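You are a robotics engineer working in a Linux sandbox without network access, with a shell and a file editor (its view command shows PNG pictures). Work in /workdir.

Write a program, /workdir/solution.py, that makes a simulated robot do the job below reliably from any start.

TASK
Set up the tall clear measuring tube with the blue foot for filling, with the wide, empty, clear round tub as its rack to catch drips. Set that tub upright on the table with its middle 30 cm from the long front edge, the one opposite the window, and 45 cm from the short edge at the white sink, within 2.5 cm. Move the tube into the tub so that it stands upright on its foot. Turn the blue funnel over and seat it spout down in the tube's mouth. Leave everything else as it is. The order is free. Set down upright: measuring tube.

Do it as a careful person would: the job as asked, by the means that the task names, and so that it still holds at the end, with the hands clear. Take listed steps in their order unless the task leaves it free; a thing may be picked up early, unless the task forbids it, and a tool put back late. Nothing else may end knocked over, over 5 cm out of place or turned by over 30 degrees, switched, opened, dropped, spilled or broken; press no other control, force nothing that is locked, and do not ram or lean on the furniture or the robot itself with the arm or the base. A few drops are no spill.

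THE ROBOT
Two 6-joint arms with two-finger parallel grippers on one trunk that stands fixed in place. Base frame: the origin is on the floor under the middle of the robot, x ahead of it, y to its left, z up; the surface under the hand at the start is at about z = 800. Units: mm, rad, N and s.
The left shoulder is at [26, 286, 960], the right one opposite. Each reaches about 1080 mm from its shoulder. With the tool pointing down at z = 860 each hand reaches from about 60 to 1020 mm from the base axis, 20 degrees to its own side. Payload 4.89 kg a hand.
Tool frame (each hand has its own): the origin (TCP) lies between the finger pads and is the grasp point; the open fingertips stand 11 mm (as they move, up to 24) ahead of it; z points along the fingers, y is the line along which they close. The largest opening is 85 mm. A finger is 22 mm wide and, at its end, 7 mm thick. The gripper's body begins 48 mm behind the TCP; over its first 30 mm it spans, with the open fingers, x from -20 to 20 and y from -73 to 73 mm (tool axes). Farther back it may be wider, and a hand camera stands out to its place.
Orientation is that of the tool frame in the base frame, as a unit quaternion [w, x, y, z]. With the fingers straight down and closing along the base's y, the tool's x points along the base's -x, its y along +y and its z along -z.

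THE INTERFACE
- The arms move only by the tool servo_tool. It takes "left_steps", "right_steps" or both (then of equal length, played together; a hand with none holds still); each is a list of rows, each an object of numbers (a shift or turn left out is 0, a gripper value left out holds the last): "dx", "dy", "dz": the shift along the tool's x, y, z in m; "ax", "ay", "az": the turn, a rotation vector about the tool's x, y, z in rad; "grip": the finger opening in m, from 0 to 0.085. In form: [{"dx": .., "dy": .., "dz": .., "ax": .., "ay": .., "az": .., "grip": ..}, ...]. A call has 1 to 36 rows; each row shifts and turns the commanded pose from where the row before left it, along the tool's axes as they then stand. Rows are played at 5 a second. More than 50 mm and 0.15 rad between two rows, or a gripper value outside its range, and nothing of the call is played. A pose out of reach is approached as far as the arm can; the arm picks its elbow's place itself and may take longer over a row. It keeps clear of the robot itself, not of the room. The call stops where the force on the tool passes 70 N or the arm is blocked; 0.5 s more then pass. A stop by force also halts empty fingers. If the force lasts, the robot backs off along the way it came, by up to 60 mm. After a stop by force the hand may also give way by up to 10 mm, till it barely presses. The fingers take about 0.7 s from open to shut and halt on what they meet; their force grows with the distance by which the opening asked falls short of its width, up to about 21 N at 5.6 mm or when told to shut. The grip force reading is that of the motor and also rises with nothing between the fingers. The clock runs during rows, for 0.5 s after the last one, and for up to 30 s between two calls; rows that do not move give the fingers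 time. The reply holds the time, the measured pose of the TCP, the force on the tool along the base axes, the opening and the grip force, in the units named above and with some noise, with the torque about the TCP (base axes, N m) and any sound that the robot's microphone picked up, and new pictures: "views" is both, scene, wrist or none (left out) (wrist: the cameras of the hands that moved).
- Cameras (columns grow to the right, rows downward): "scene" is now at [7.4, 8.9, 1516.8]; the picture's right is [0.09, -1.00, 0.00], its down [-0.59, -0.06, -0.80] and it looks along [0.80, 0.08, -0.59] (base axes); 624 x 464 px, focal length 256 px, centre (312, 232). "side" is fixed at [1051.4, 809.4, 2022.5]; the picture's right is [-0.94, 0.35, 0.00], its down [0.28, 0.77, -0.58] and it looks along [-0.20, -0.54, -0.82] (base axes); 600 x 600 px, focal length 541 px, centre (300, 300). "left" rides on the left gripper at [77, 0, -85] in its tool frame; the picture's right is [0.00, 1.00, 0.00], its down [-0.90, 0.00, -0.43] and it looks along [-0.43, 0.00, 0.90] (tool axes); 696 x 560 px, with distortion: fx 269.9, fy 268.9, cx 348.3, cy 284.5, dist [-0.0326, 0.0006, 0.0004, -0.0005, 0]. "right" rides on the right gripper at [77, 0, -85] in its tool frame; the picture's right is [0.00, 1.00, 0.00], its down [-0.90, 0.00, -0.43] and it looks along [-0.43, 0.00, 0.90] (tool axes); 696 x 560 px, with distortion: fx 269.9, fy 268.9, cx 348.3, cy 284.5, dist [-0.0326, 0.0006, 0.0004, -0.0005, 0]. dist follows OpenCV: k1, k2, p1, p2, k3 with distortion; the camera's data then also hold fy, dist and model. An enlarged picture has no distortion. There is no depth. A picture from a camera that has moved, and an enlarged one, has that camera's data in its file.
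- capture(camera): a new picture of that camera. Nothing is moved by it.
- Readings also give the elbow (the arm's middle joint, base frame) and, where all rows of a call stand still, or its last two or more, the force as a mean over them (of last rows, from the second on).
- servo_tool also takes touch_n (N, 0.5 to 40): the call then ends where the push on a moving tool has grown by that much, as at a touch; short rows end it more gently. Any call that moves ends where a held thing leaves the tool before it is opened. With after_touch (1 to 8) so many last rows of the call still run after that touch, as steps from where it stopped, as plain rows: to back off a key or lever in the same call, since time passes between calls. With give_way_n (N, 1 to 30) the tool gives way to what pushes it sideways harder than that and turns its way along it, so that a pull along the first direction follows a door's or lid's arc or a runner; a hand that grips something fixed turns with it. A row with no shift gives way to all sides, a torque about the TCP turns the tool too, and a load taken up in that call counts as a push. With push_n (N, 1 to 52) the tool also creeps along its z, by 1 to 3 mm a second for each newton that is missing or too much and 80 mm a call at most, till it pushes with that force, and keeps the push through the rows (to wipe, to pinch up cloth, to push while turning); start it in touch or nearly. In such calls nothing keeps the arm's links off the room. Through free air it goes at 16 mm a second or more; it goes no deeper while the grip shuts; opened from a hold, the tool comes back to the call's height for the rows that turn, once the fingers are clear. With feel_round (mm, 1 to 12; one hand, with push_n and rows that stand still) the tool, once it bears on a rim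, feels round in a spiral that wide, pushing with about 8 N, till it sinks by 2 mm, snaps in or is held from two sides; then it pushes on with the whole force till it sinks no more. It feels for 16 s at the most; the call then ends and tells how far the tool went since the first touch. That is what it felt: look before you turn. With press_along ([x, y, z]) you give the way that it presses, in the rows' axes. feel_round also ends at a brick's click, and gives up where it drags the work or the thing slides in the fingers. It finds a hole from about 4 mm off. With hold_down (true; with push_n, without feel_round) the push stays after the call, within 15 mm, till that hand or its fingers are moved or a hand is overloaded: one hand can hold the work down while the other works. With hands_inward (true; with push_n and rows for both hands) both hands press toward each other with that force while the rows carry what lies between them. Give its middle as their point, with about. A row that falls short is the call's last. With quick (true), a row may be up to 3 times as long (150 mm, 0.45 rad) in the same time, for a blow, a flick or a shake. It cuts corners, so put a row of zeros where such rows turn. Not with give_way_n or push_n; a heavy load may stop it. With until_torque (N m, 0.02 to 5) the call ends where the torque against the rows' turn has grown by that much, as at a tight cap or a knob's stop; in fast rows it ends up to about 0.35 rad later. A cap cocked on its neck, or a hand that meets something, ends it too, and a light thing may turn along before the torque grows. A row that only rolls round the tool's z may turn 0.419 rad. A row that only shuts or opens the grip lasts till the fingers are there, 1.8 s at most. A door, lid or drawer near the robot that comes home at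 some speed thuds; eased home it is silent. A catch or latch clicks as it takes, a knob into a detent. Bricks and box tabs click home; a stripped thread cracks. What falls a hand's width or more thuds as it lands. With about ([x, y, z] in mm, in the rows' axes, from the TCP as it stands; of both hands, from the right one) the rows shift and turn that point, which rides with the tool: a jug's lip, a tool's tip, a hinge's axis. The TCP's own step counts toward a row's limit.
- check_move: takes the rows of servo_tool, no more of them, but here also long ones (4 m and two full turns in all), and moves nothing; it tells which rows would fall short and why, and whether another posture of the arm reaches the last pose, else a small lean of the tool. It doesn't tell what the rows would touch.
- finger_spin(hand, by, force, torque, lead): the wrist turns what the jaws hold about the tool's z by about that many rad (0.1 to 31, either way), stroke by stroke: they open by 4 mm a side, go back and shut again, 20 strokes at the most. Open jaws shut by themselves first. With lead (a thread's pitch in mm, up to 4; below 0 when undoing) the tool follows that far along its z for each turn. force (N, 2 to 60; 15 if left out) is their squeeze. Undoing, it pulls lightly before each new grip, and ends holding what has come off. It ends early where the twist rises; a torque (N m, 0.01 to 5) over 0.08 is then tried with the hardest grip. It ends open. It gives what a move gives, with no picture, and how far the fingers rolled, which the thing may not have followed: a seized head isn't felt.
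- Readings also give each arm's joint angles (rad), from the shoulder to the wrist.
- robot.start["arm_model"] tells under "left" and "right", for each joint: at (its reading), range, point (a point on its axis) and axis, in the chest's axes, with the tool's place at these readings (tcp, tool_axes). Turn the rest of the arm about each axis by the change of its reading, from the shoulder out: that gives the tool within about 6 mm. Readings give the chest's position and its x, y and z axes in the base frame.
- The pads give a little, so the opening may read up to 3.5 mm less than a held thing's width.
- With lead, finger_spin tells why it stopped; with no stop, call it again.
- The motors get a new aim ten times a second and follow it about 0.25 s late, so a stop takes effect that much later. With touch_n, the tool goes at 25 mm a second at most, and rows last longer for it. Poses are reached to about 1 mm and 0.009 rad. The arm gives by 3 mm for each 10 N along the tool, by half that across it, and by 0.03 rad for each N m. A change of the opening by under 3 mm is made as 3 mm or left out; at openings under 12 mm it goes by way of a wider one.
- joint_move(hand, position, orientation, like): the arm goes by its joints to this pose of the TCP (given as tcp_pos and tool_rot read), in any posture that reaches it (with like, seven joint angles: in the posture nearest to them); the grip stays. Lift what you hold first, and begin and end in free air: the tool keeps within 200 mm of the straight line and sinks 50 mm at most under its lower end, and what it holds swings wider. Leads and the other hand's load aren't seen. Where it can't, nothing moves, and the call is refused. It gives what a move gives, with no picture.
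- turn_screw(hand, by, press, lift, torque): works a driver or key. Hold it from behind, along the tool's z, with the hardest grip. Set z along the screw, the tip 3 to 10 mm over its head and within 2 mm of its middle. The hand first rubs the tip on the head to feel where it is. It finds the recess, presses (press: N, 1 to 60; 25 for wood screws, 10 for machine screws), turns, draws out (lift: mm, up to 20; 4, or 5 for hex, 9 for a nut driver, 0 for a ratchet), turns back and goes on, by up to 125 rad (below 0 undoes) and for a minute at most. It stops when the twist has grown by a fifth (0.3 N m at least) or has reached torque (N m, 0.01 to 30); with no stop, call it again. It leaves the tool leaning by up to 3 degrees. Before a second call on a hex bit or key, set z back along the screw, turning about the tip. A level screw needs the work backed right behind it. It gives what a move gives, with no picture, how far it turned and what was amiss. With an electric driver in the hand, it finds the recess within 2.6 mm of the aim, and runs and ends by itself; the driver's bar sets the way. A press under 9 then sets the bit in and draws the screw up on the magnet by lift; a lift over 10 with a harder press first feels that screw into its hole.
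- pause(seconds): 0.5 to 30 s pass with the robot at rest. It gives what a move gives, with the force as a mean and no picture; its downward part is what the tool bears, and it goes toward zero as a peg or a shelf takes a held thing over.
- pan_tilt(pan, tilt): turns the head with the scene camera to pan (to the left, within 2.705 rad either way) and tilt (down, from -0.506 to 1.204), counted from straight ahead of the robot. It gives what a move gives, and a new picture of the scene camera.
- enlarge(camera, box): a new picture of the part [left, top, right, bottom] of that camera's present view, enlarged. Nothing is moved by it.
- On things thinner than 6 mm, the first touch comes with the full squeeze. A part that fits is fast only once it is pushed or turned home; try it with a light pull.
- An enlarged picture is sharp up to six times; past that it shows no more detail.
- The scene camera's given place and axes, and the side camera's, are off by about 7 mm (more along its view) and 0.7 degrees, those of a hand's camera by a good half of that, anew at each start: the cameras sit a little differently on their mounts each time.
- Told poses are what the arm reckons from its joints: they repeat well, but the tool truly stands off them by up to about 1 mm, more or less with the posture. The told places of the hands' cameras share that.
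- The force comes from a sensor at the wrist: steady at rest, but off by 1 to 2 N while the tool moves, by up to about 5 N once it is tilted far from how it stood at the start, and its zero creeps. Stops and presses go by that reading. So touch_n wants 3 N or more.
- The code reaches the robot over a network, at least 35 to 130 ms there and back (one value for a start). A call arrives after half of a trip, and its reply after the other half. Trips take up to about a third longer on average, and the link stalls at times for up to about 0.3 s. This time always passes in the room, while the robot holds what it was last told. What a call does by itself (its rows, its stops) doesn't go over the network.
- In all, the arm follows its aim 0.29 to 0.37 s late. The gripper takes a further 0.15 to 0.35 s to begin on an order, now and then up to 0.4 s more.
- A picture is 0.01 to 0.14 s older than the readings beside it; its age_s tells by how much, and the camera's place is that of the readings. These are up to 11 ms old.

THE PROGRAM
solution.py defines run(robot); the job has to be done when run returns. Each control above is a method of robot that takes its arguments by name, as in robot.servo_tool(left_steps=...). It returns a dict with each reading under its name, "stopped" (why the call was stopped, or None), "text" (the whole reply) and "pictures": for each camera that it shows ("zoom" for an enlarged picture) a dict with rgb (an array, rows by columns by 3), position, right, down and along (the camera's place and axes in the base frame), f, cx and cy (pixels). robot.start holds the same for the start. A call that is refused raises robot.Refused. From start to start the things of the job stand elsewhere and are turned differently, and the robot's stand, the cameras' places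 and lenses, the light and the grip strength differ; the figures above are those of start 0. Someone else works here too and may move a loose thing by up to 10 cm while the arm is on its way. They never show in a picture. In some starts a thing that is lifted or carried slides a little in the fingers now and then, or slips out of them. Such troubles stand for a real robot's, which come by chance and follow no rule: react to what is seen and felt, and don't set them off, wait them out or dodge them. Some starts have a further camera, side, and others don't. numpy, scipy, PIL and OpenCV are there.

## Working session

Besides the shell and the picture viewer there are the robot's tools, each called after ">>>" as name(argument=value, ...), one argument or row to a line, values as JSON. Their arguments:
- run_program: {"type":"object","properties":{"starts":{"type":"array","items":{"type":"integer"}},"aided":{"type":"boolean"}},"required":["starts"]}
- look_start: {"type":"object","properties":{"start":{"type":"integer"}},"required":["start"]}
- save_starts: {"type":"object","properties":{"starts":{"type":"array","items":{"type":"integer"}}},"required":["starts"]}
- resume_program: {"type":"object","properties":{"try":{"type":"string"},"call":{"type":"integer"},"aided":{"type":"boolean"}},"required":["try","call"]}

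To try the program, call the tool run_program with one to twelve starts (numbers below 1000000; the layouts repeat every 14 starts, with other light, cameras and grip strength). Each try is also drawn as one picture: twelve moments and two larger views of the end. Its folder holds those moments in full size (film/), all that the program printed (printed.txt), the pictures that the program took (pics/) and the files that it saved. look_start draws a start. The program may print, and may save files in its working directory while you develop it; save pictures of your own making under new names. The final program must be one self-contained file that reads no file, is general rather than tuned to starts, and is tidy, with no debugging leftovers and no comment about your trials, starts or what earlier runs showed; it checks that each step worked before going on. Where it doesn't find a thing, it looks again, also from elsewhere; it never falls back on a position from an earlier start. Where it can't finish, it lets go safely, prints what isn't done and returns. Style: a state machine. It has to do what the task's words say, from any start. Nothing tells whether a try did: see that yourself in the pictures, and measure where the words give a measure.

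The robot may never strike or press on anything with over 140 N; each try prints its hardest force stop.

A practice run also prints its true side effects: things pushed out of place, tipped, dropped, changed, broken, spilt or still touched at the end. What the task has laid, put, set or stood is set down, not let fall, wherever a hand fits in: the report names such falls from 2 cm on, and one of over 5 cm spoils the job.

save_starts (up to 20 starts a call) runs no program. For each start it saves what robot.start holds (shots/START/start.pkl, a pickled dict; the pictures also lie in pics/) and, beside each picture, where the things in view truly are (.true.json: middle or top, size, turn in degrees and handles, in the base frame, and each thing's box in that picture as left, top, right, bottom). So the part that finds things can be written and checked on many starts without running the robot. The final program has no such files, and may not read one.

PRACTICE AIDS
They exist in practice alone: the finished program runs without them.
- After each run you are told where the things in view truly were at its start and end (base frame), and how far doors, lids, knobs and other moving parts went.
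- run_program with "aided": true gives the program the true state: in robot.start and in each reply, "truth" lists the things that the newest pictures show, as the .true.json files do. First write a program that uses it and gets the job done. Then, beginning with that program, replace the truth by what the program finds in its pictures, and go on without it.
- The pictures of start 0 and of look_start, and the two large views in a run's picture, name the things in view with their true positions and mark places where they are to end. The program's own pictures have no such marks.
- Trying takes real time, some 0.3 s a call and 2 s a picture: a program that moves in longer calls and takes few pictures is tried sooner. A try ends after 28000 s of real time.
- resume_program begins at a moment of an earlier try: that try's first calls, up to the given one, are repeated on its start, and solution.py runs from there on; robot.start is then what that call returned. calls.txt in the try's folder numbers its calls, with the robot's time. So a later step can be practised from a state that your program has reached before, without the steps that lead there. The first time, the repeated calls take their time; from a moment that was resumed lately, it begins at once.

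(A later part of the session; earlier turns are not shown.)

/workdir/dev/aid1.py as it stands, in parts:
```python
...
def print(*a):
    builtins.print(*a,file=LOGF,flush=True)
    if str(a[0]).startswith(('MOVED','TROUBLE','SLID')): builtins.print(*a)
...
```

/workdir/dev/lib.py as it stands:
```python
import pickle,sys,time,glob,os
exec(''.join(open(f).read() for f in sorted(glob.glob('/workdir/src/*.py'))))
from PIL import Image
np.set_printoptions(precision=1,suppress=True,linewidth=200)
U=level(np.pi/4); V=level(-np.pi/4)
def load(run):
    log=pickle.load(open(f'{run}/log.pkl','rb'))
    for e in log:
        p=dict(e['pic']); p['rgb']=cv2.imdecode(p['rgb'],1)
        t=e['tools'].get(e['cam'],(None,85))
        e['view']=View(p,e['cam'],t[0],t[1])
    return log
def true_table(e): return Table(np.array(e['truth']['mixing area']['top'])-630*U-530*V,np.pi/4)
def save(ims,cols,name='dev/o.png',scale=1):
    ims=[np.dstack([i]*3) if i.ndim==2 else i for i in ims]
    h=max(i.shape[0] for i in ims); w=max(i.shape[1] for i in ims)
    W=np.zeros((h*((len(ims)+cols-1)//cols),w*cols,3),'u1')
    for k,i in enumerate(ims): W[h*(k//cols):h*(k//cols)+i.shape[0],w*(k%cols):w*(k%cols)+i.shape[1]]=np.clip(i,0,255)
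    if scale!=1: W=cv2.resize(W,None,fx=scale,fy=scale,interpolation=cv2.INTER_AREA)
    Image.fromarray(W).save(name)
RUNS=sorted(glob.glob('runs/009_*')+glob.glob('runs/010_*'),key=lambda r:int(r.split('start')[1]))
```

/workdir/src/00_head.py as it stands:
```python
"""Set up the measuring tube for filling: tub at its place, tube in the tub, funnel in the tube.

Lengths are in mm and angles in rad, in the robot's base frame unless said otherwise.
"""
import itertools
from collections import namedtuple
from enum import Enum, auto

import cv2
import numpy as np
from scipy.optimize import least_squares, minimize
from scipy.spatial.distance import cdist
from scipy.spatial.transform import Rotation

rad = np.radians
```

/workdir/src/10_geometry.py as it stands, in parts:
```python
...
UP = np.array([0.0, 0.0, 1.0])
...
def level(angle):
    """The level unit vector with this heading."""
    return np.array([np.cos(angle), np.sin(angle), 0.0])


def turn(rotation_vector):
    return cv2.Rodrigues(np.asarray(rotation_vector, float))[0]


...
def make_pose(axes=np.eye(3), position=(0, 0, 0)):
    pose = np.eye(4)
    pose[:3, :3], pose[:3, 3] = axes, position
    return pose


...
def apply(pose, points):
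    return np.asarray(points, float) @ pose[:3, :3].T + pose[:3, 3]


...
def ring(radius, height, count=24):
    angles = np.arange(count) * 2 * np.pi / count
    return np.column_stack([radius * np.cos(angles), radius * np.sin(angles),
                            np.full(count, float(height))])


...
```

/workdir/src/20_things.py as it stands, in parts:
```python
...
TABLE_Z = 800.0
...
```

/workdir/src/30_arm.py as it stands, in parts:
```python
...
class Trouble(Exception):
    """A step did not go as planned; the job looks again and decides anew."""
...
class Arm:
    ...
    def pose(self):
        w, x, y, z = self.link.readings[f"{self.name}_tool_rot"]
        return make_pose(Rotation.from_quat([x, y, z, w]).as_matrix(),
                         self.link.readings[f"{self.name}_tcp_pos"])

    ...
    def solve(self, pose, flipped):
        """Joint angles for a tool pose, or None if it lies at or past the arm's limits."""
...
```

View /workdir/dev/o.png

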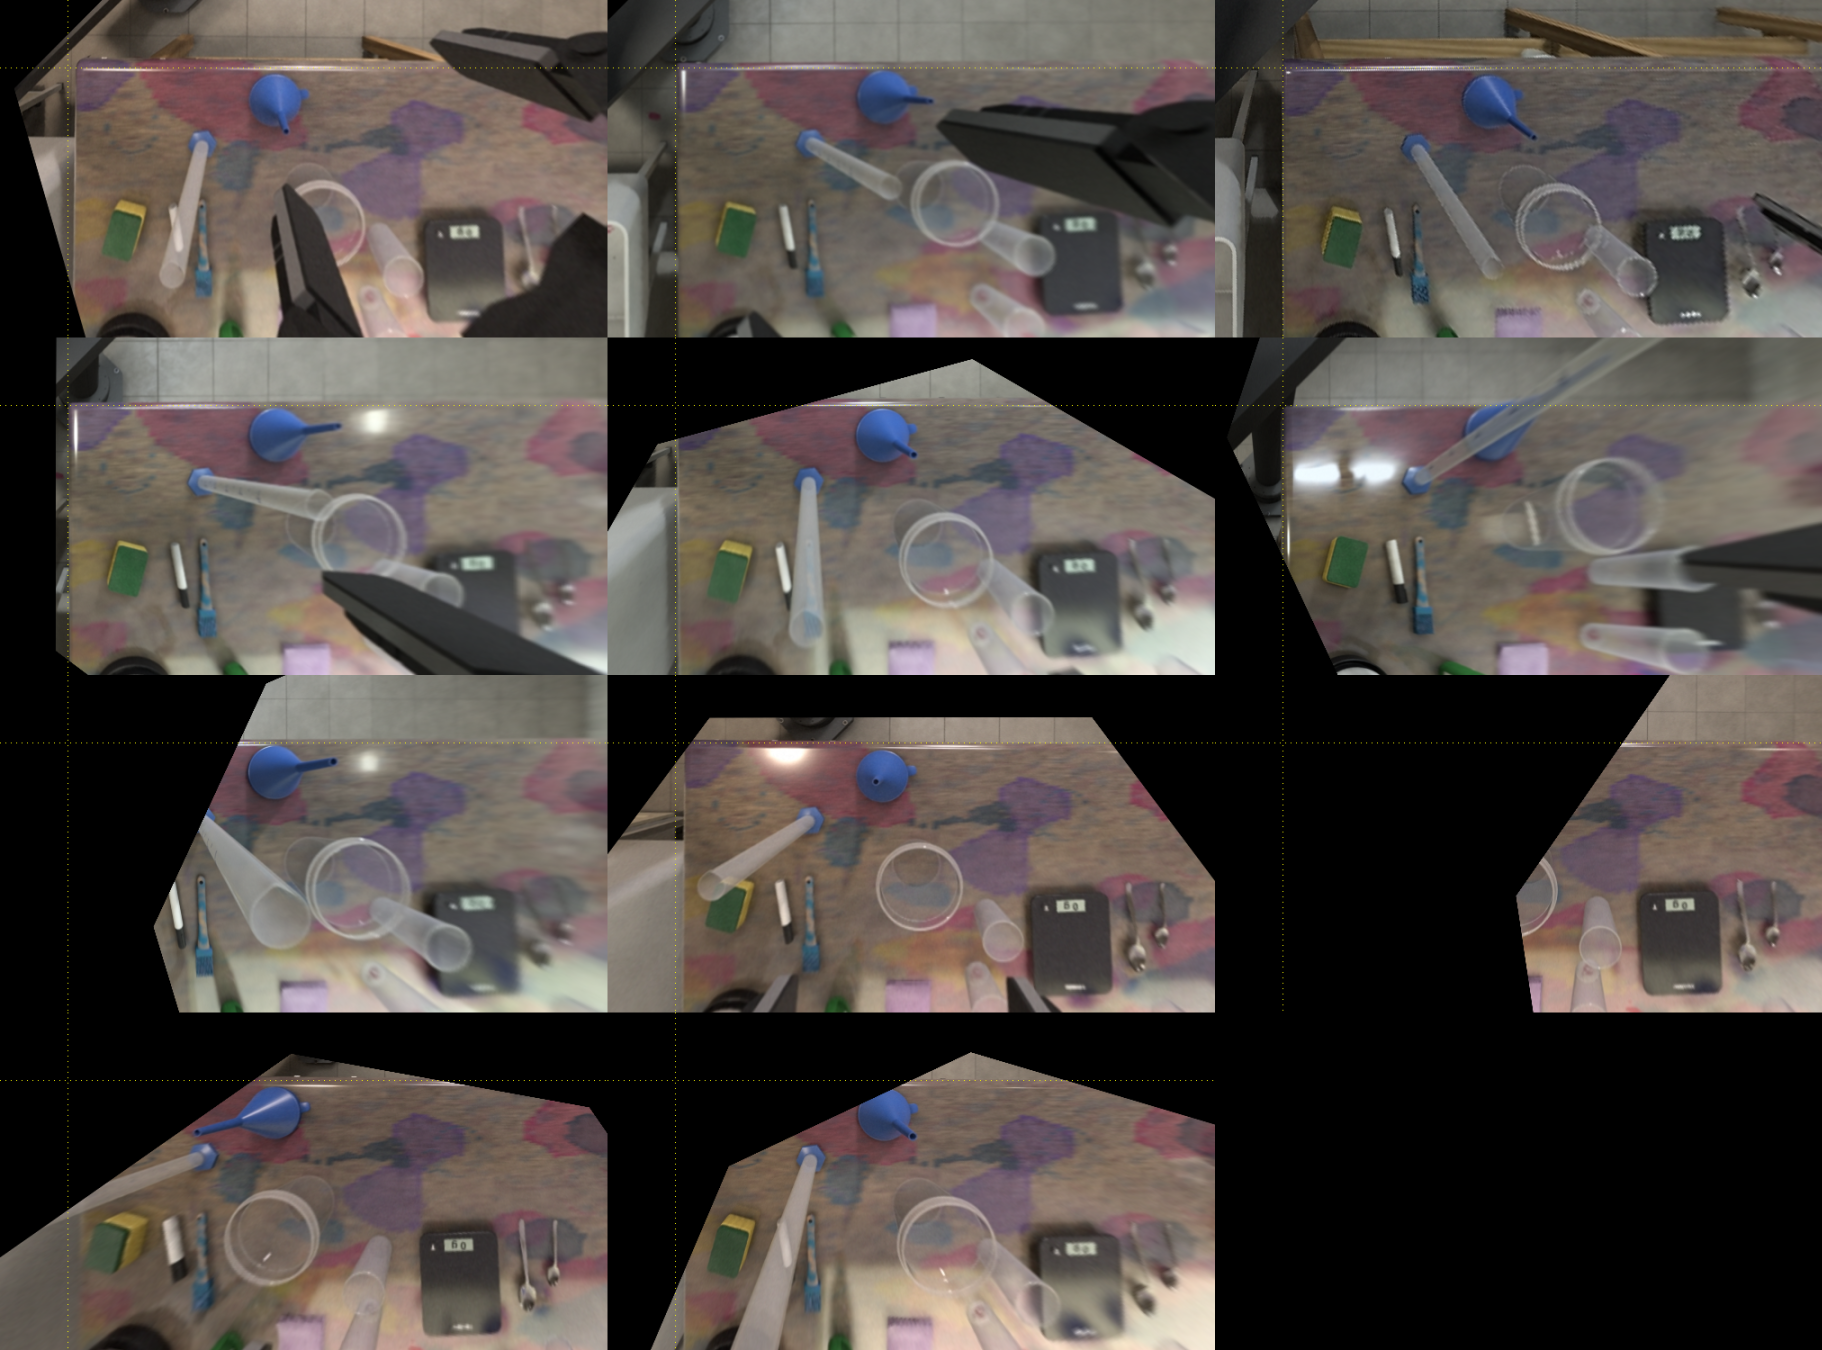

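```bash
cd /workdir; cat > src/50_view.py <<'E'


# ---------------------------------------------------------------- pictures

def box(xs, ys, zs):
    return np.array(list(itertools.product(xs, ys, zs)), float)


def gripper_parts(opening):
    """Corner points, in the tool frame, of convex parts that cover the gripper."""
    half = opening / 2
    tip = 25 - 12 * (opening / 85) ** 2
    parts = [box((-24, 24), (-44, 44), (-80, -46))]
    for side in (-1, 1):
        joint = box((-17, 17), (side * half, side * (half + 27)), (tip - 58, tip - 40))
        parts.append(box((-12, 12), (side * half, side * (half + 13)), (tip - 44, tip)))
        parts.append(np.vstack([joint, box((-20, 20), (side * 7, side * 22), (-72, -52))]))
        parts.append(np.vstack([joint, box((-17, 17), (side * 30, side * (56 + half / 2.4)), (-90, -62))]))
    return parts


def fill_hull(mask, pixels, value=1):
    hull = cv2.convexHull(np.round(np.clip(pixels, -4000, 4000) * 16).astype(np.int32))
    cv2.fillConvexPoly(mask, hull, value, cv2.LINE_8, 4)


class View:
    """One picture with its camera, and the part of it that the robot leaves free."""

    def __init__(self, picture, camera, tool=None, opening=85.0, others=()):
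        self.camera, self.tool, self.opening, self.others = camera, tool, opening, others
        self.centre = np.array([picture["cx"], picture["cy"]], float)
        self.focal = np.array([picture["f"], picture.get("fy", picture["f"])], float)
        self.rgb = np.ascontiguousarray(picture["rgb"])
        if picture.get("dist") is not None:
            matrix = np.array([[self.focal[0], 0, self.centre[0] - 0.5],
                               [0, self.focal[1], self.centre[1] - 0.5], [0, 0, 1]])
            self.rgb = cv2.undistort(self.rgb, matrix, np.array(picture["dist"], float))
        axes = np.column_stack([picture[key] for key in ("right", "down", "along")])
        self.told = make_pose(Rotation.from_matrix(axes).as_matrix(), picture["position"])
        self.place(np.zeros(6))
        self.mask(14)

    def place(self, mount):
        """Correct the camera's told place by a shift and a turn in its own axes."""
        self.pose = self.told @ make_pose(turn(mount[3:]), mount[:3])
        self.position = self.pose[:3, 3]

    def mask(self, margin):
        hidden = np.zeros(self.rgb.shape[:2], np.uint8)
        if self.tool is not None:
            for part in gripper_parts(self.opening):
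                fill_hull(hidden, self.project(apply(self.tool, part)))
        for ball in self.others:
            if self.depth(ball[:3]) > 2 * ball[3]:
                fill_hull(hidden, self.project(ball[:3] + ring(1.2 * ball[3], 0, 12) @ self.pose[:3, :3].T))
        hidden[[0, -1]] = hidden[:, [0, -1]] = 1
        self.free = 1 - cv2.dilate(hidden, np.ones((2 * margin + 1,) * 2, np.uint8)).astype(np.float32)

    def depth(self, points):
        return (np.asarray(points) - self.position) @ self.pose[:3, 2]

    def project(self, points):
        local = (np.asarray(points) - self.position) @ self.pose[:3, :3]
        return local[..., :2] / np.maximum(local[..., 2:], 5.0) * self.focal + self.centre - 0.5

    def rays(self, pixels):
        local = (np.asarray(pixels) + 0.5 - self.centre) / self.focal
        return np.concatenate([local, np.ones_like(local[..., :1])], -1) @ self.pose[:3, :3].T

    def on_plane(self, pixels, height):
        rays = self.rays(pixels)
        return self.position + rays * (height - self.position[2]) / np.minimum(rays[..., 2:], -1e-3)

    def sample(self, image, points):
        """The image's values where these points show, and zero outside it."""
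        pixels = self.project(points).astype(np.float32)
        pixels[self.depth(points) < 5] = -9
        values = cv2.remap(image, pixels.reshape(-1, pixels.shape[-2], 2), None, cv2.INTER_LINEAR)
        return values.reshape(pixels.shape[:-1] + image.shape[2:])

    @cached_property
    def log_colour(self):
        return np.log(self.rgb.astype(np.float32) + 8)
E
sed -i 's/^from enum import Enum, auto/from enum import Enum, auto\nfrom functools import cached_property/' src/00_head.py
cat > src/55_table.py <<'E'


# ---------------------------------------------------------------- the table and the cameras' mounts

CELL = 2.5
GRID = np.stack(np.broadcast_arrays(*np.meshgrid(np.arange(190, 1400, CELL), np.arange(-700, 700, CELL)),
                                    TABLE_Z), -1)


def blur(image, sigma):
    return cv2.GaussianBlur(image, (0, 0), sigma)


def top_view(view):
    """The picture's fine pattern as laid on the table's plane, and where it is seen well."""
    colour = view.sample(view.log_colour, GRID)
    steep = np.linalg.norm(GRID - view.position, axis=-1) < 2.1 * (view.position[2] - TABLE_Z)
    return blur(colour, 0.8) - blur(colour, 5), (view.sample(view.free, GRID) > 0.99) & steep


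def match_patches(first, second, reach, half=12):
    """Places of patches in one top view, their shifts in the other, and how sharply those are fixed."""
    (pattern, seen), (other, seen_too) = first, second
    size = half + reach
    usable = cv2.erode((seen & seen_too).astype(np.uint8), np.ones((2 * size + 1,) * 2, np.uint8), borderValue=0)
    for row, column in np.argwhere(usable[::18, ::18]) * 18:
        scores = cv2.matchTemplate(other[row - size:row + size + 1, column - size:column + size + 1],
                                   pattern[row - half:row + half + 1, column - half:column + half + 1],
                                   cv2.TM_CCOEFF_NORMED)
        _, best, _, (x, y) = cv2.minMaxLoc(scores)
        if best < 0.72 or not (0 < x < 2 * reach and 0 < y < 2 * reach):
            continue
        s = scores[y - 1:y + 2, x - 1:x + 2]
        mixed = (s[0, 2] + s[2, 0] - s[0, 0] - s[2, 2]) / 4
        bend = np.array([[2 * best - s[1, 0] - s[1, 2], mixed], [mixed, 2 * best - s[0, 1] - s[2, 1]]])
        if np.linalg.eigvalsh(bend)[0] > 0.006:
            shift = np.linalg.solve(bend, [(s[1, 2] - s[1, 0]) / 2, (s[2, 1] - s[0, 1]) / 2]) + [x - reach, y - reach]
            yield GRID[row, column], np.append(shift * CELL, 0), np.linalg.cholesky(bend / (1.05 - best)).T


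def calibrate(views):
    """Find how each camera sits on its mount, so that all views agree on the table's pattern.

    Returns the mounts and the points of the table on which they then agree.
    """
    cameras = sorted({view.camera for view in views})
    spread = np.tile([4.0] * 3 + [0.008] * 3, len(cameras))

    def place(values):
        mounts = dict(zip(cameras, (values * spread).reshape(-1, 6)))
        for view in views:
            view.place(mounts[view.camera])
        return mounts

    def misfits(values):
        place(values)
        return np.vstack([np.einsum("nij,nj->ni", weights, (a.on_plane(in_a, TABLE_Z) - b.on_plane(in_b, TABLE_Z))[:, :2])
                          for a, b, in_a, in_b, weights in pairs])

    values = np.zeros(len(spread))
    for reach, scales in ((15, (6, 2)), (4, (1, 0.5))):
        place(values)
        tops = [top_view(view) for view in views]
        pairs, places = [], []
        for (a, top_a), (b, top_b) in itertools.combinations(zip(views, tops), 2):
            found = list(match_patches(top_a, top_b, reach))
            if found and np.linalg.norm(a.position - b.position) > 50:
                points, shifts, weights = map(np.array, zip(*found))
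                pairs.append((a, b, a.project(points), b.project(points + shifts), weights))
                places.append(points)
        if sum(map(len, places)) < 60:
            raise Trouble("too little of the table's pattern is in view")
        for scale in scales:
            values = least_squares(lambda v: np.append(misfits(v), 0.3 * v), values, loss="cauchy", f_scale=scale).x
    agreed = np.linalg.norm(misfits(values), axis=1) < 1.0
    return place(values), np.vstack(places)[agreed]
E
cat > dev/t5.py <<'E'
exec(open('dev/lib.py').read())
ims=[]
for r in RUNS:
    log=load(r); T=true_table(log[0])
    vs=[e['view'] for e in log if e['tag']=='survey']
    t=time.time(); m,pts=calibrate(vs); t=time.time()-t
    m2,_=calibrate([e['view'] for e in log if e['tag'] in('start','pre_tub','pre_tube','post_tub','post_tube','end','watch_post_tube') and e['cam']!='scene']+vs[::2]) if 0 else (m,0)
    print(r[5:],len(pts),round(t,1),*[(k,m[k][:3],np.degrees(m[k][3:]).round(2).tolist()) for k in m])
    pickle.dump(m,open(r+'/mounts.pkl','wb'))
    if r.endswith(('start1','start7','start10')):
        im=np.median([np.where(v.sample(v.free,GRID)[...,None]>.9,v.sample(v.rgb,GRID),np.nan) for v in vs[:1]],0); im=np.nan_to_num(im).astype('u1')
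        for p in pts: cv2.circle(im,(int((p[0]-190)/CELL),int((p[1]+700)/CELL)),2,(0,255,0),-1)
        ims.append(im)
for e in log:
    if e['tag'] in('pre_tub','lifted_tub','lifted_tube'): 
        v=e['view']; v.place(m[v.camera]); v.mask(3); ims.append(v.rgb*(v.free[...,None])+(1-v.free[...,None])*(v.rgb*1.5+[40,0,0]))
save(ims,3,scale=.8)
E
python3 dev/t5.py
```

```text
009_start1 618 3.7 ('left', array([-2.1,  0.7, -0.3]), [-0.06, 0.1, 0.23]) ('right', array([-2.1, -3.4, -4.8]), [-0.12, 0.28, 0.07])
009_start2 789 3.5 ('left', array([-2.5, -0.4, -6. ]), [0.08, -0.08, -0.33]) ('right', array([-4.4, -4.3,  4.3]), [0.5, 0.48, -0.33])
010_start3 752 3.4 ('left', array([-2. ,  1.5,  2.5]), [0.07, -0.02, -0.47]) ('right', array([ 1.9, -5.3, -3.7]), [-0.17, -0.16, -0.21])
010_start4 854 3.3 ('left', array([-0.3,  1.7,  9.7]), [-0.06, -0.02, 0.28]) ('right', array([ 0.7, -1.5, 16.6]), [0.09, 0.15, 0.16])
010_start5 553 3.6 ('left', array([-5.9,  0.8,  2.7]), [-0.21, -0.05, -0.6]) ('right', array([ 2.8,  2.7, -1.6]), [0.12, -0.23, 0.37])
010_start6 917 3.7 ('left', array([ 3.7, -3.8,  5.6]), [0.2, -0.03, 0.01]) ('right', array([3.5, 0.2, 4.7]), [-0.19, 0.06, 0.25])
009_start7 978 3.6 ('left', array([1.2, 0.8, 1.8]), [0.44, 0.16, -0.02]) ('right', array([ 1.3, -2.2, -6.5]), [-0.01, 0.33, 0.07])
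010_start8 797 3.4 ('left', array([-2.9, -2.6,  6.1]), [0.08, 0.43, 0.33]) ('right', array([ 2.5, -1.3, -9.4]), [0.38, 0.05, 0.12])
010_start9 984 4.2 ('left', array([-1. , -2.5, -2.2]), [-0.35, 0.09, -0.06]) ('right', array([ 0.7, -1.1,  1.6]), [-0.11, 0.33, -0.05])
010_start10 790 4.3 ('left', array([-0.7,  0.7, -7.4]), [0.25, 0.26, -0.55]) ('right', array([-1.4, -1.5,  5.6]), [-0.1, 0.01, 0.35])
010_start11 674 4.0 ('left', array([ 0.4,  1.2, -1.5]), [0.37, 0.19, -0.09]) ('right', array([2.5, 0.7, 1.6]), [0.33, -0.0, 0.15])
010_start12 815 4.1 ('left', array([ 1.1,  5.3, -6.6]), [-0.44, 0.11, -0.11]) ('right', array([ 1.6, -0.5,  4.1]), [0.01, 0.14, -0.21])
010_start13 790 4.3 ('left', array([-4.2,  1.8, -6. ]), [0.32, 0.39, -0.23]) ('right', array([-2.2, -2.3,  3.4]), [-0.19, 0.17, -0.42])
```

View /workdir/dev/o.png

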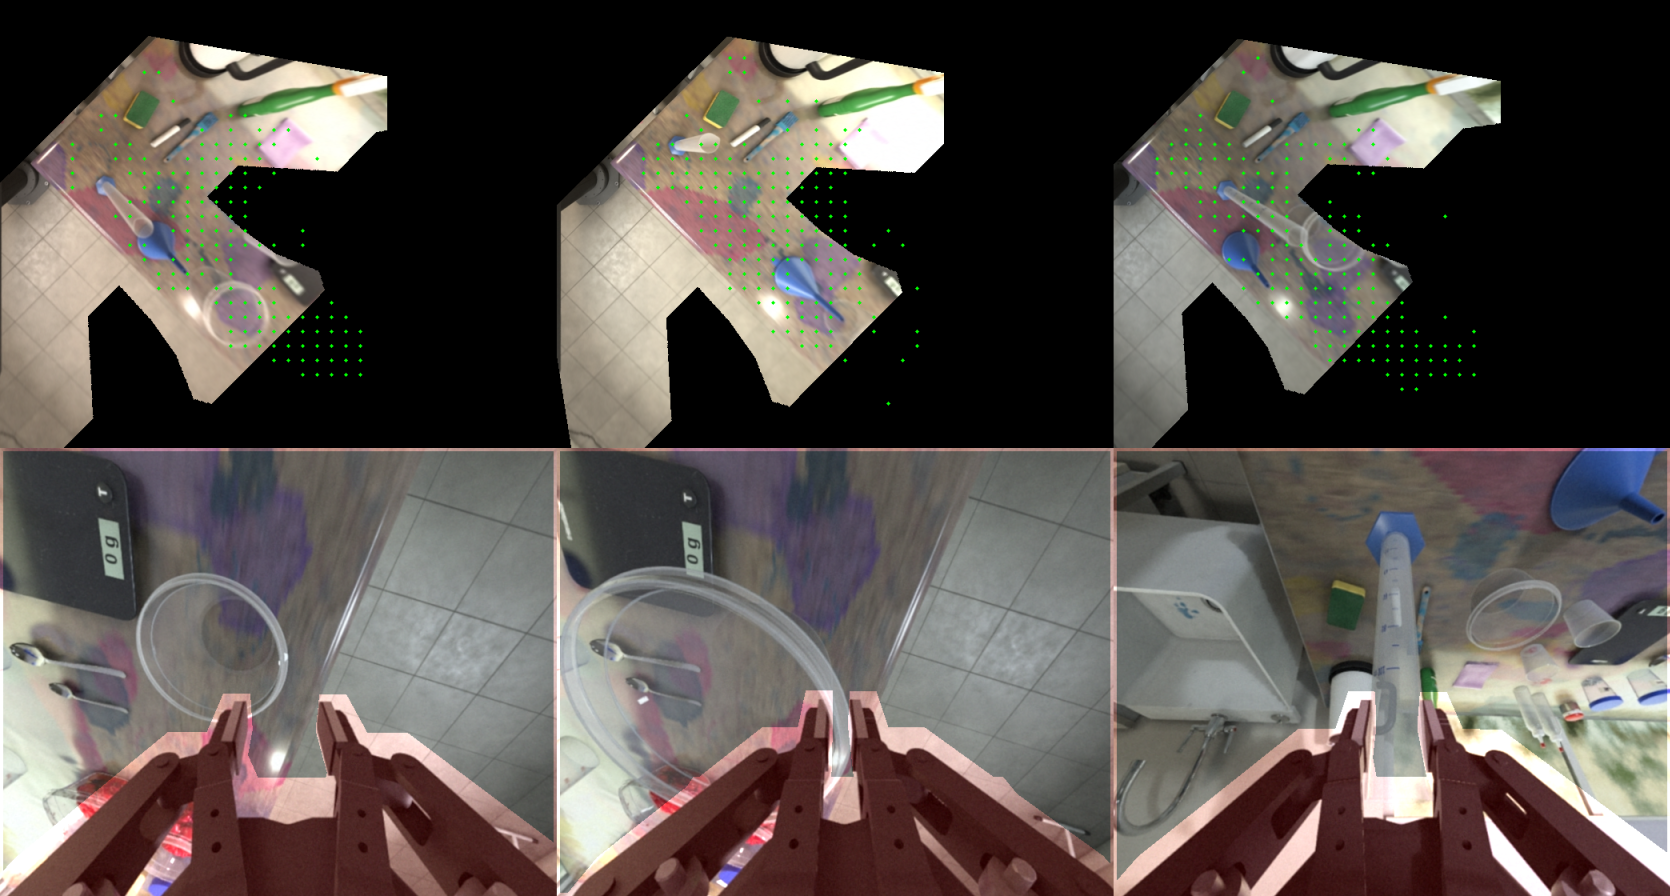

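```bash
cd /workdir; cat >> dev/lib.py <<'E'
NAMES={'clean dye tub':Tub,'measuring cylinder':Tube,'funnel':Funnel}
def loadc(run):
    log=load(run); m=pickle.load(open(run+'/mounts.pkl','rb'))
    for e in log:
        if e['cam'] in m: e['view'].place(m[e['cam']]); e['view'].mask(3)
    return log
def true_base(e,th):
    t=e['truth'][[n for n in NAMES if NAMES[n] is th][0]]; c=np.array(t['centre'])
    if th is Funnel: c=c-10*level(rad(t['yaw']))
    c[2]=(t['foot_top_z'][0]+t['foot_top_z'][1])/2-{Tub:46,Tube:125,Funnel:62.5}[th]
    return c,t
E
cat > dev/t6.py <<'E'
exec(open('dev/lib.py').read())
rs=np.arange(-10,95,.25); zs=np.arange(135,-15,-.25); Rr,Z=np.meshgrid(rs,zs)
acc={k:[np.zeros(Rr.shape),np.zeros(Rr.shape)] for k in 'tfu'}
for r in RUNS:
    for e in loadc(r):
        v=e['view']
        if e['tag'] in('pre_tub','mid_tub','post_tub','at_tub'):
            c,t=true_base(e,Tub); g=v.log_colour.mean(2); rd=blur(g,.8)-blur(g,4)
            for a in rad(np.arange(0,360,12)):
                X=c+Rr[...,None]*level(a)+Z[...,None]*UP; w=v.sample(v.free,X); acc['t'][0]+=w*v.sample(rd,X); acc['t'][1]+=w
        for k,th,tags,dz in (('f',Funnel,('pre_funnel','mid_funnel','at_funnel','survey'),0),('u',Tube,('pre_tube','mid_tube','survey'),0)):
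          if e['tag'] in tags:
            c,t=true_base(e,th); lc=v.log_colour; b=(lc[...,2]-lc[...,0]>.55).astype('f4')
            if np.linalg.norm(c-v.position)>450: continue
            inside=np.ones(Rr.shape); n=0
            for a in rad(np.arange(0,360,10)):
                X=c+Rr[...,None]*level(a)+Z[...,None]*UP; w=v.sample(v.free,X); inside=np.minimum(inside,np.where(w>.9,v.sample(b,X),1))
            acc[k][0]+=inside; acc[k][1]+=1
ims=[]
for k in 'tfu':
    m=acc[k][0]/np.maximum(acc[k][1],1); m=(m-m.min())/(m.max()-m.min())*255; im=np.dstack([m]*3).astype('u1'); o=im.copy()
    for a in range(-10,95,10): cv2.line(o,((a+10)*4,0),((a+10)*4,999),(255,255,0) if a%50==0 else (255,0,0),1)
    for a in range(-10,135,10): cv2.line(o,(0,(135-a)*4),(999,(135-a)*4),(255,255,0) if a%50==0 else (255,0,0),1)
    ims.append(cv2.addWeighted(im,.7,o,.3,0))
save(ims,3,scale=1.2)
E
python3 dev/t6.py
```

```text
(no output)
```

View /workdir/dev/o.png

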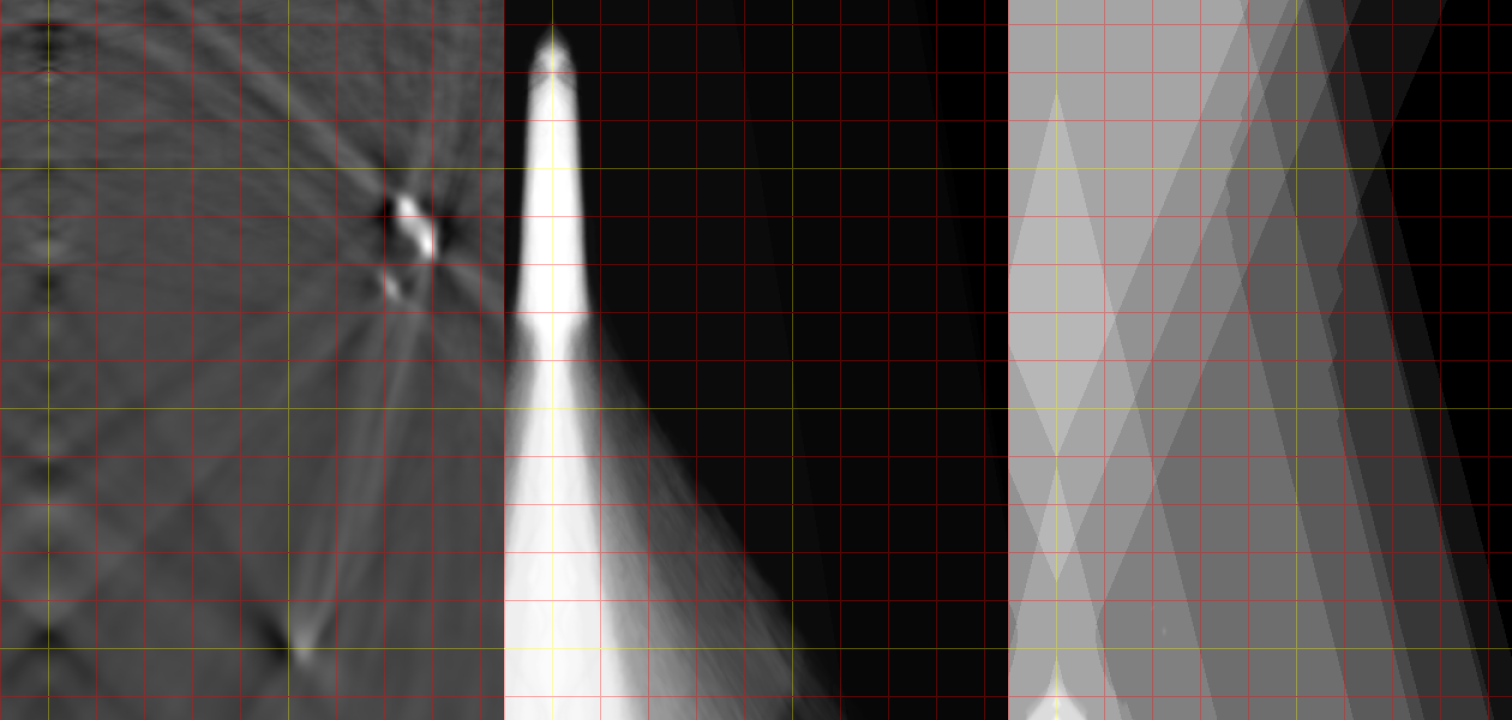

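```bash
cd /workdir
cat > dev/t7.py <<'E'
exec(open('dev/lib.py').read())
ims=[]
for r in RUNS:
    log=loadc(r)
    for tag in ('pre_funnel','watch_near_funnel'):
        es=[e for e in log if e['tag']==tag]
        if es: ims.append(es[-1]['view'].rgb[:400,98:598])
save(ims,6,scale=.62)
E
python3 dev/t7.py
```

```text
(no output)
```

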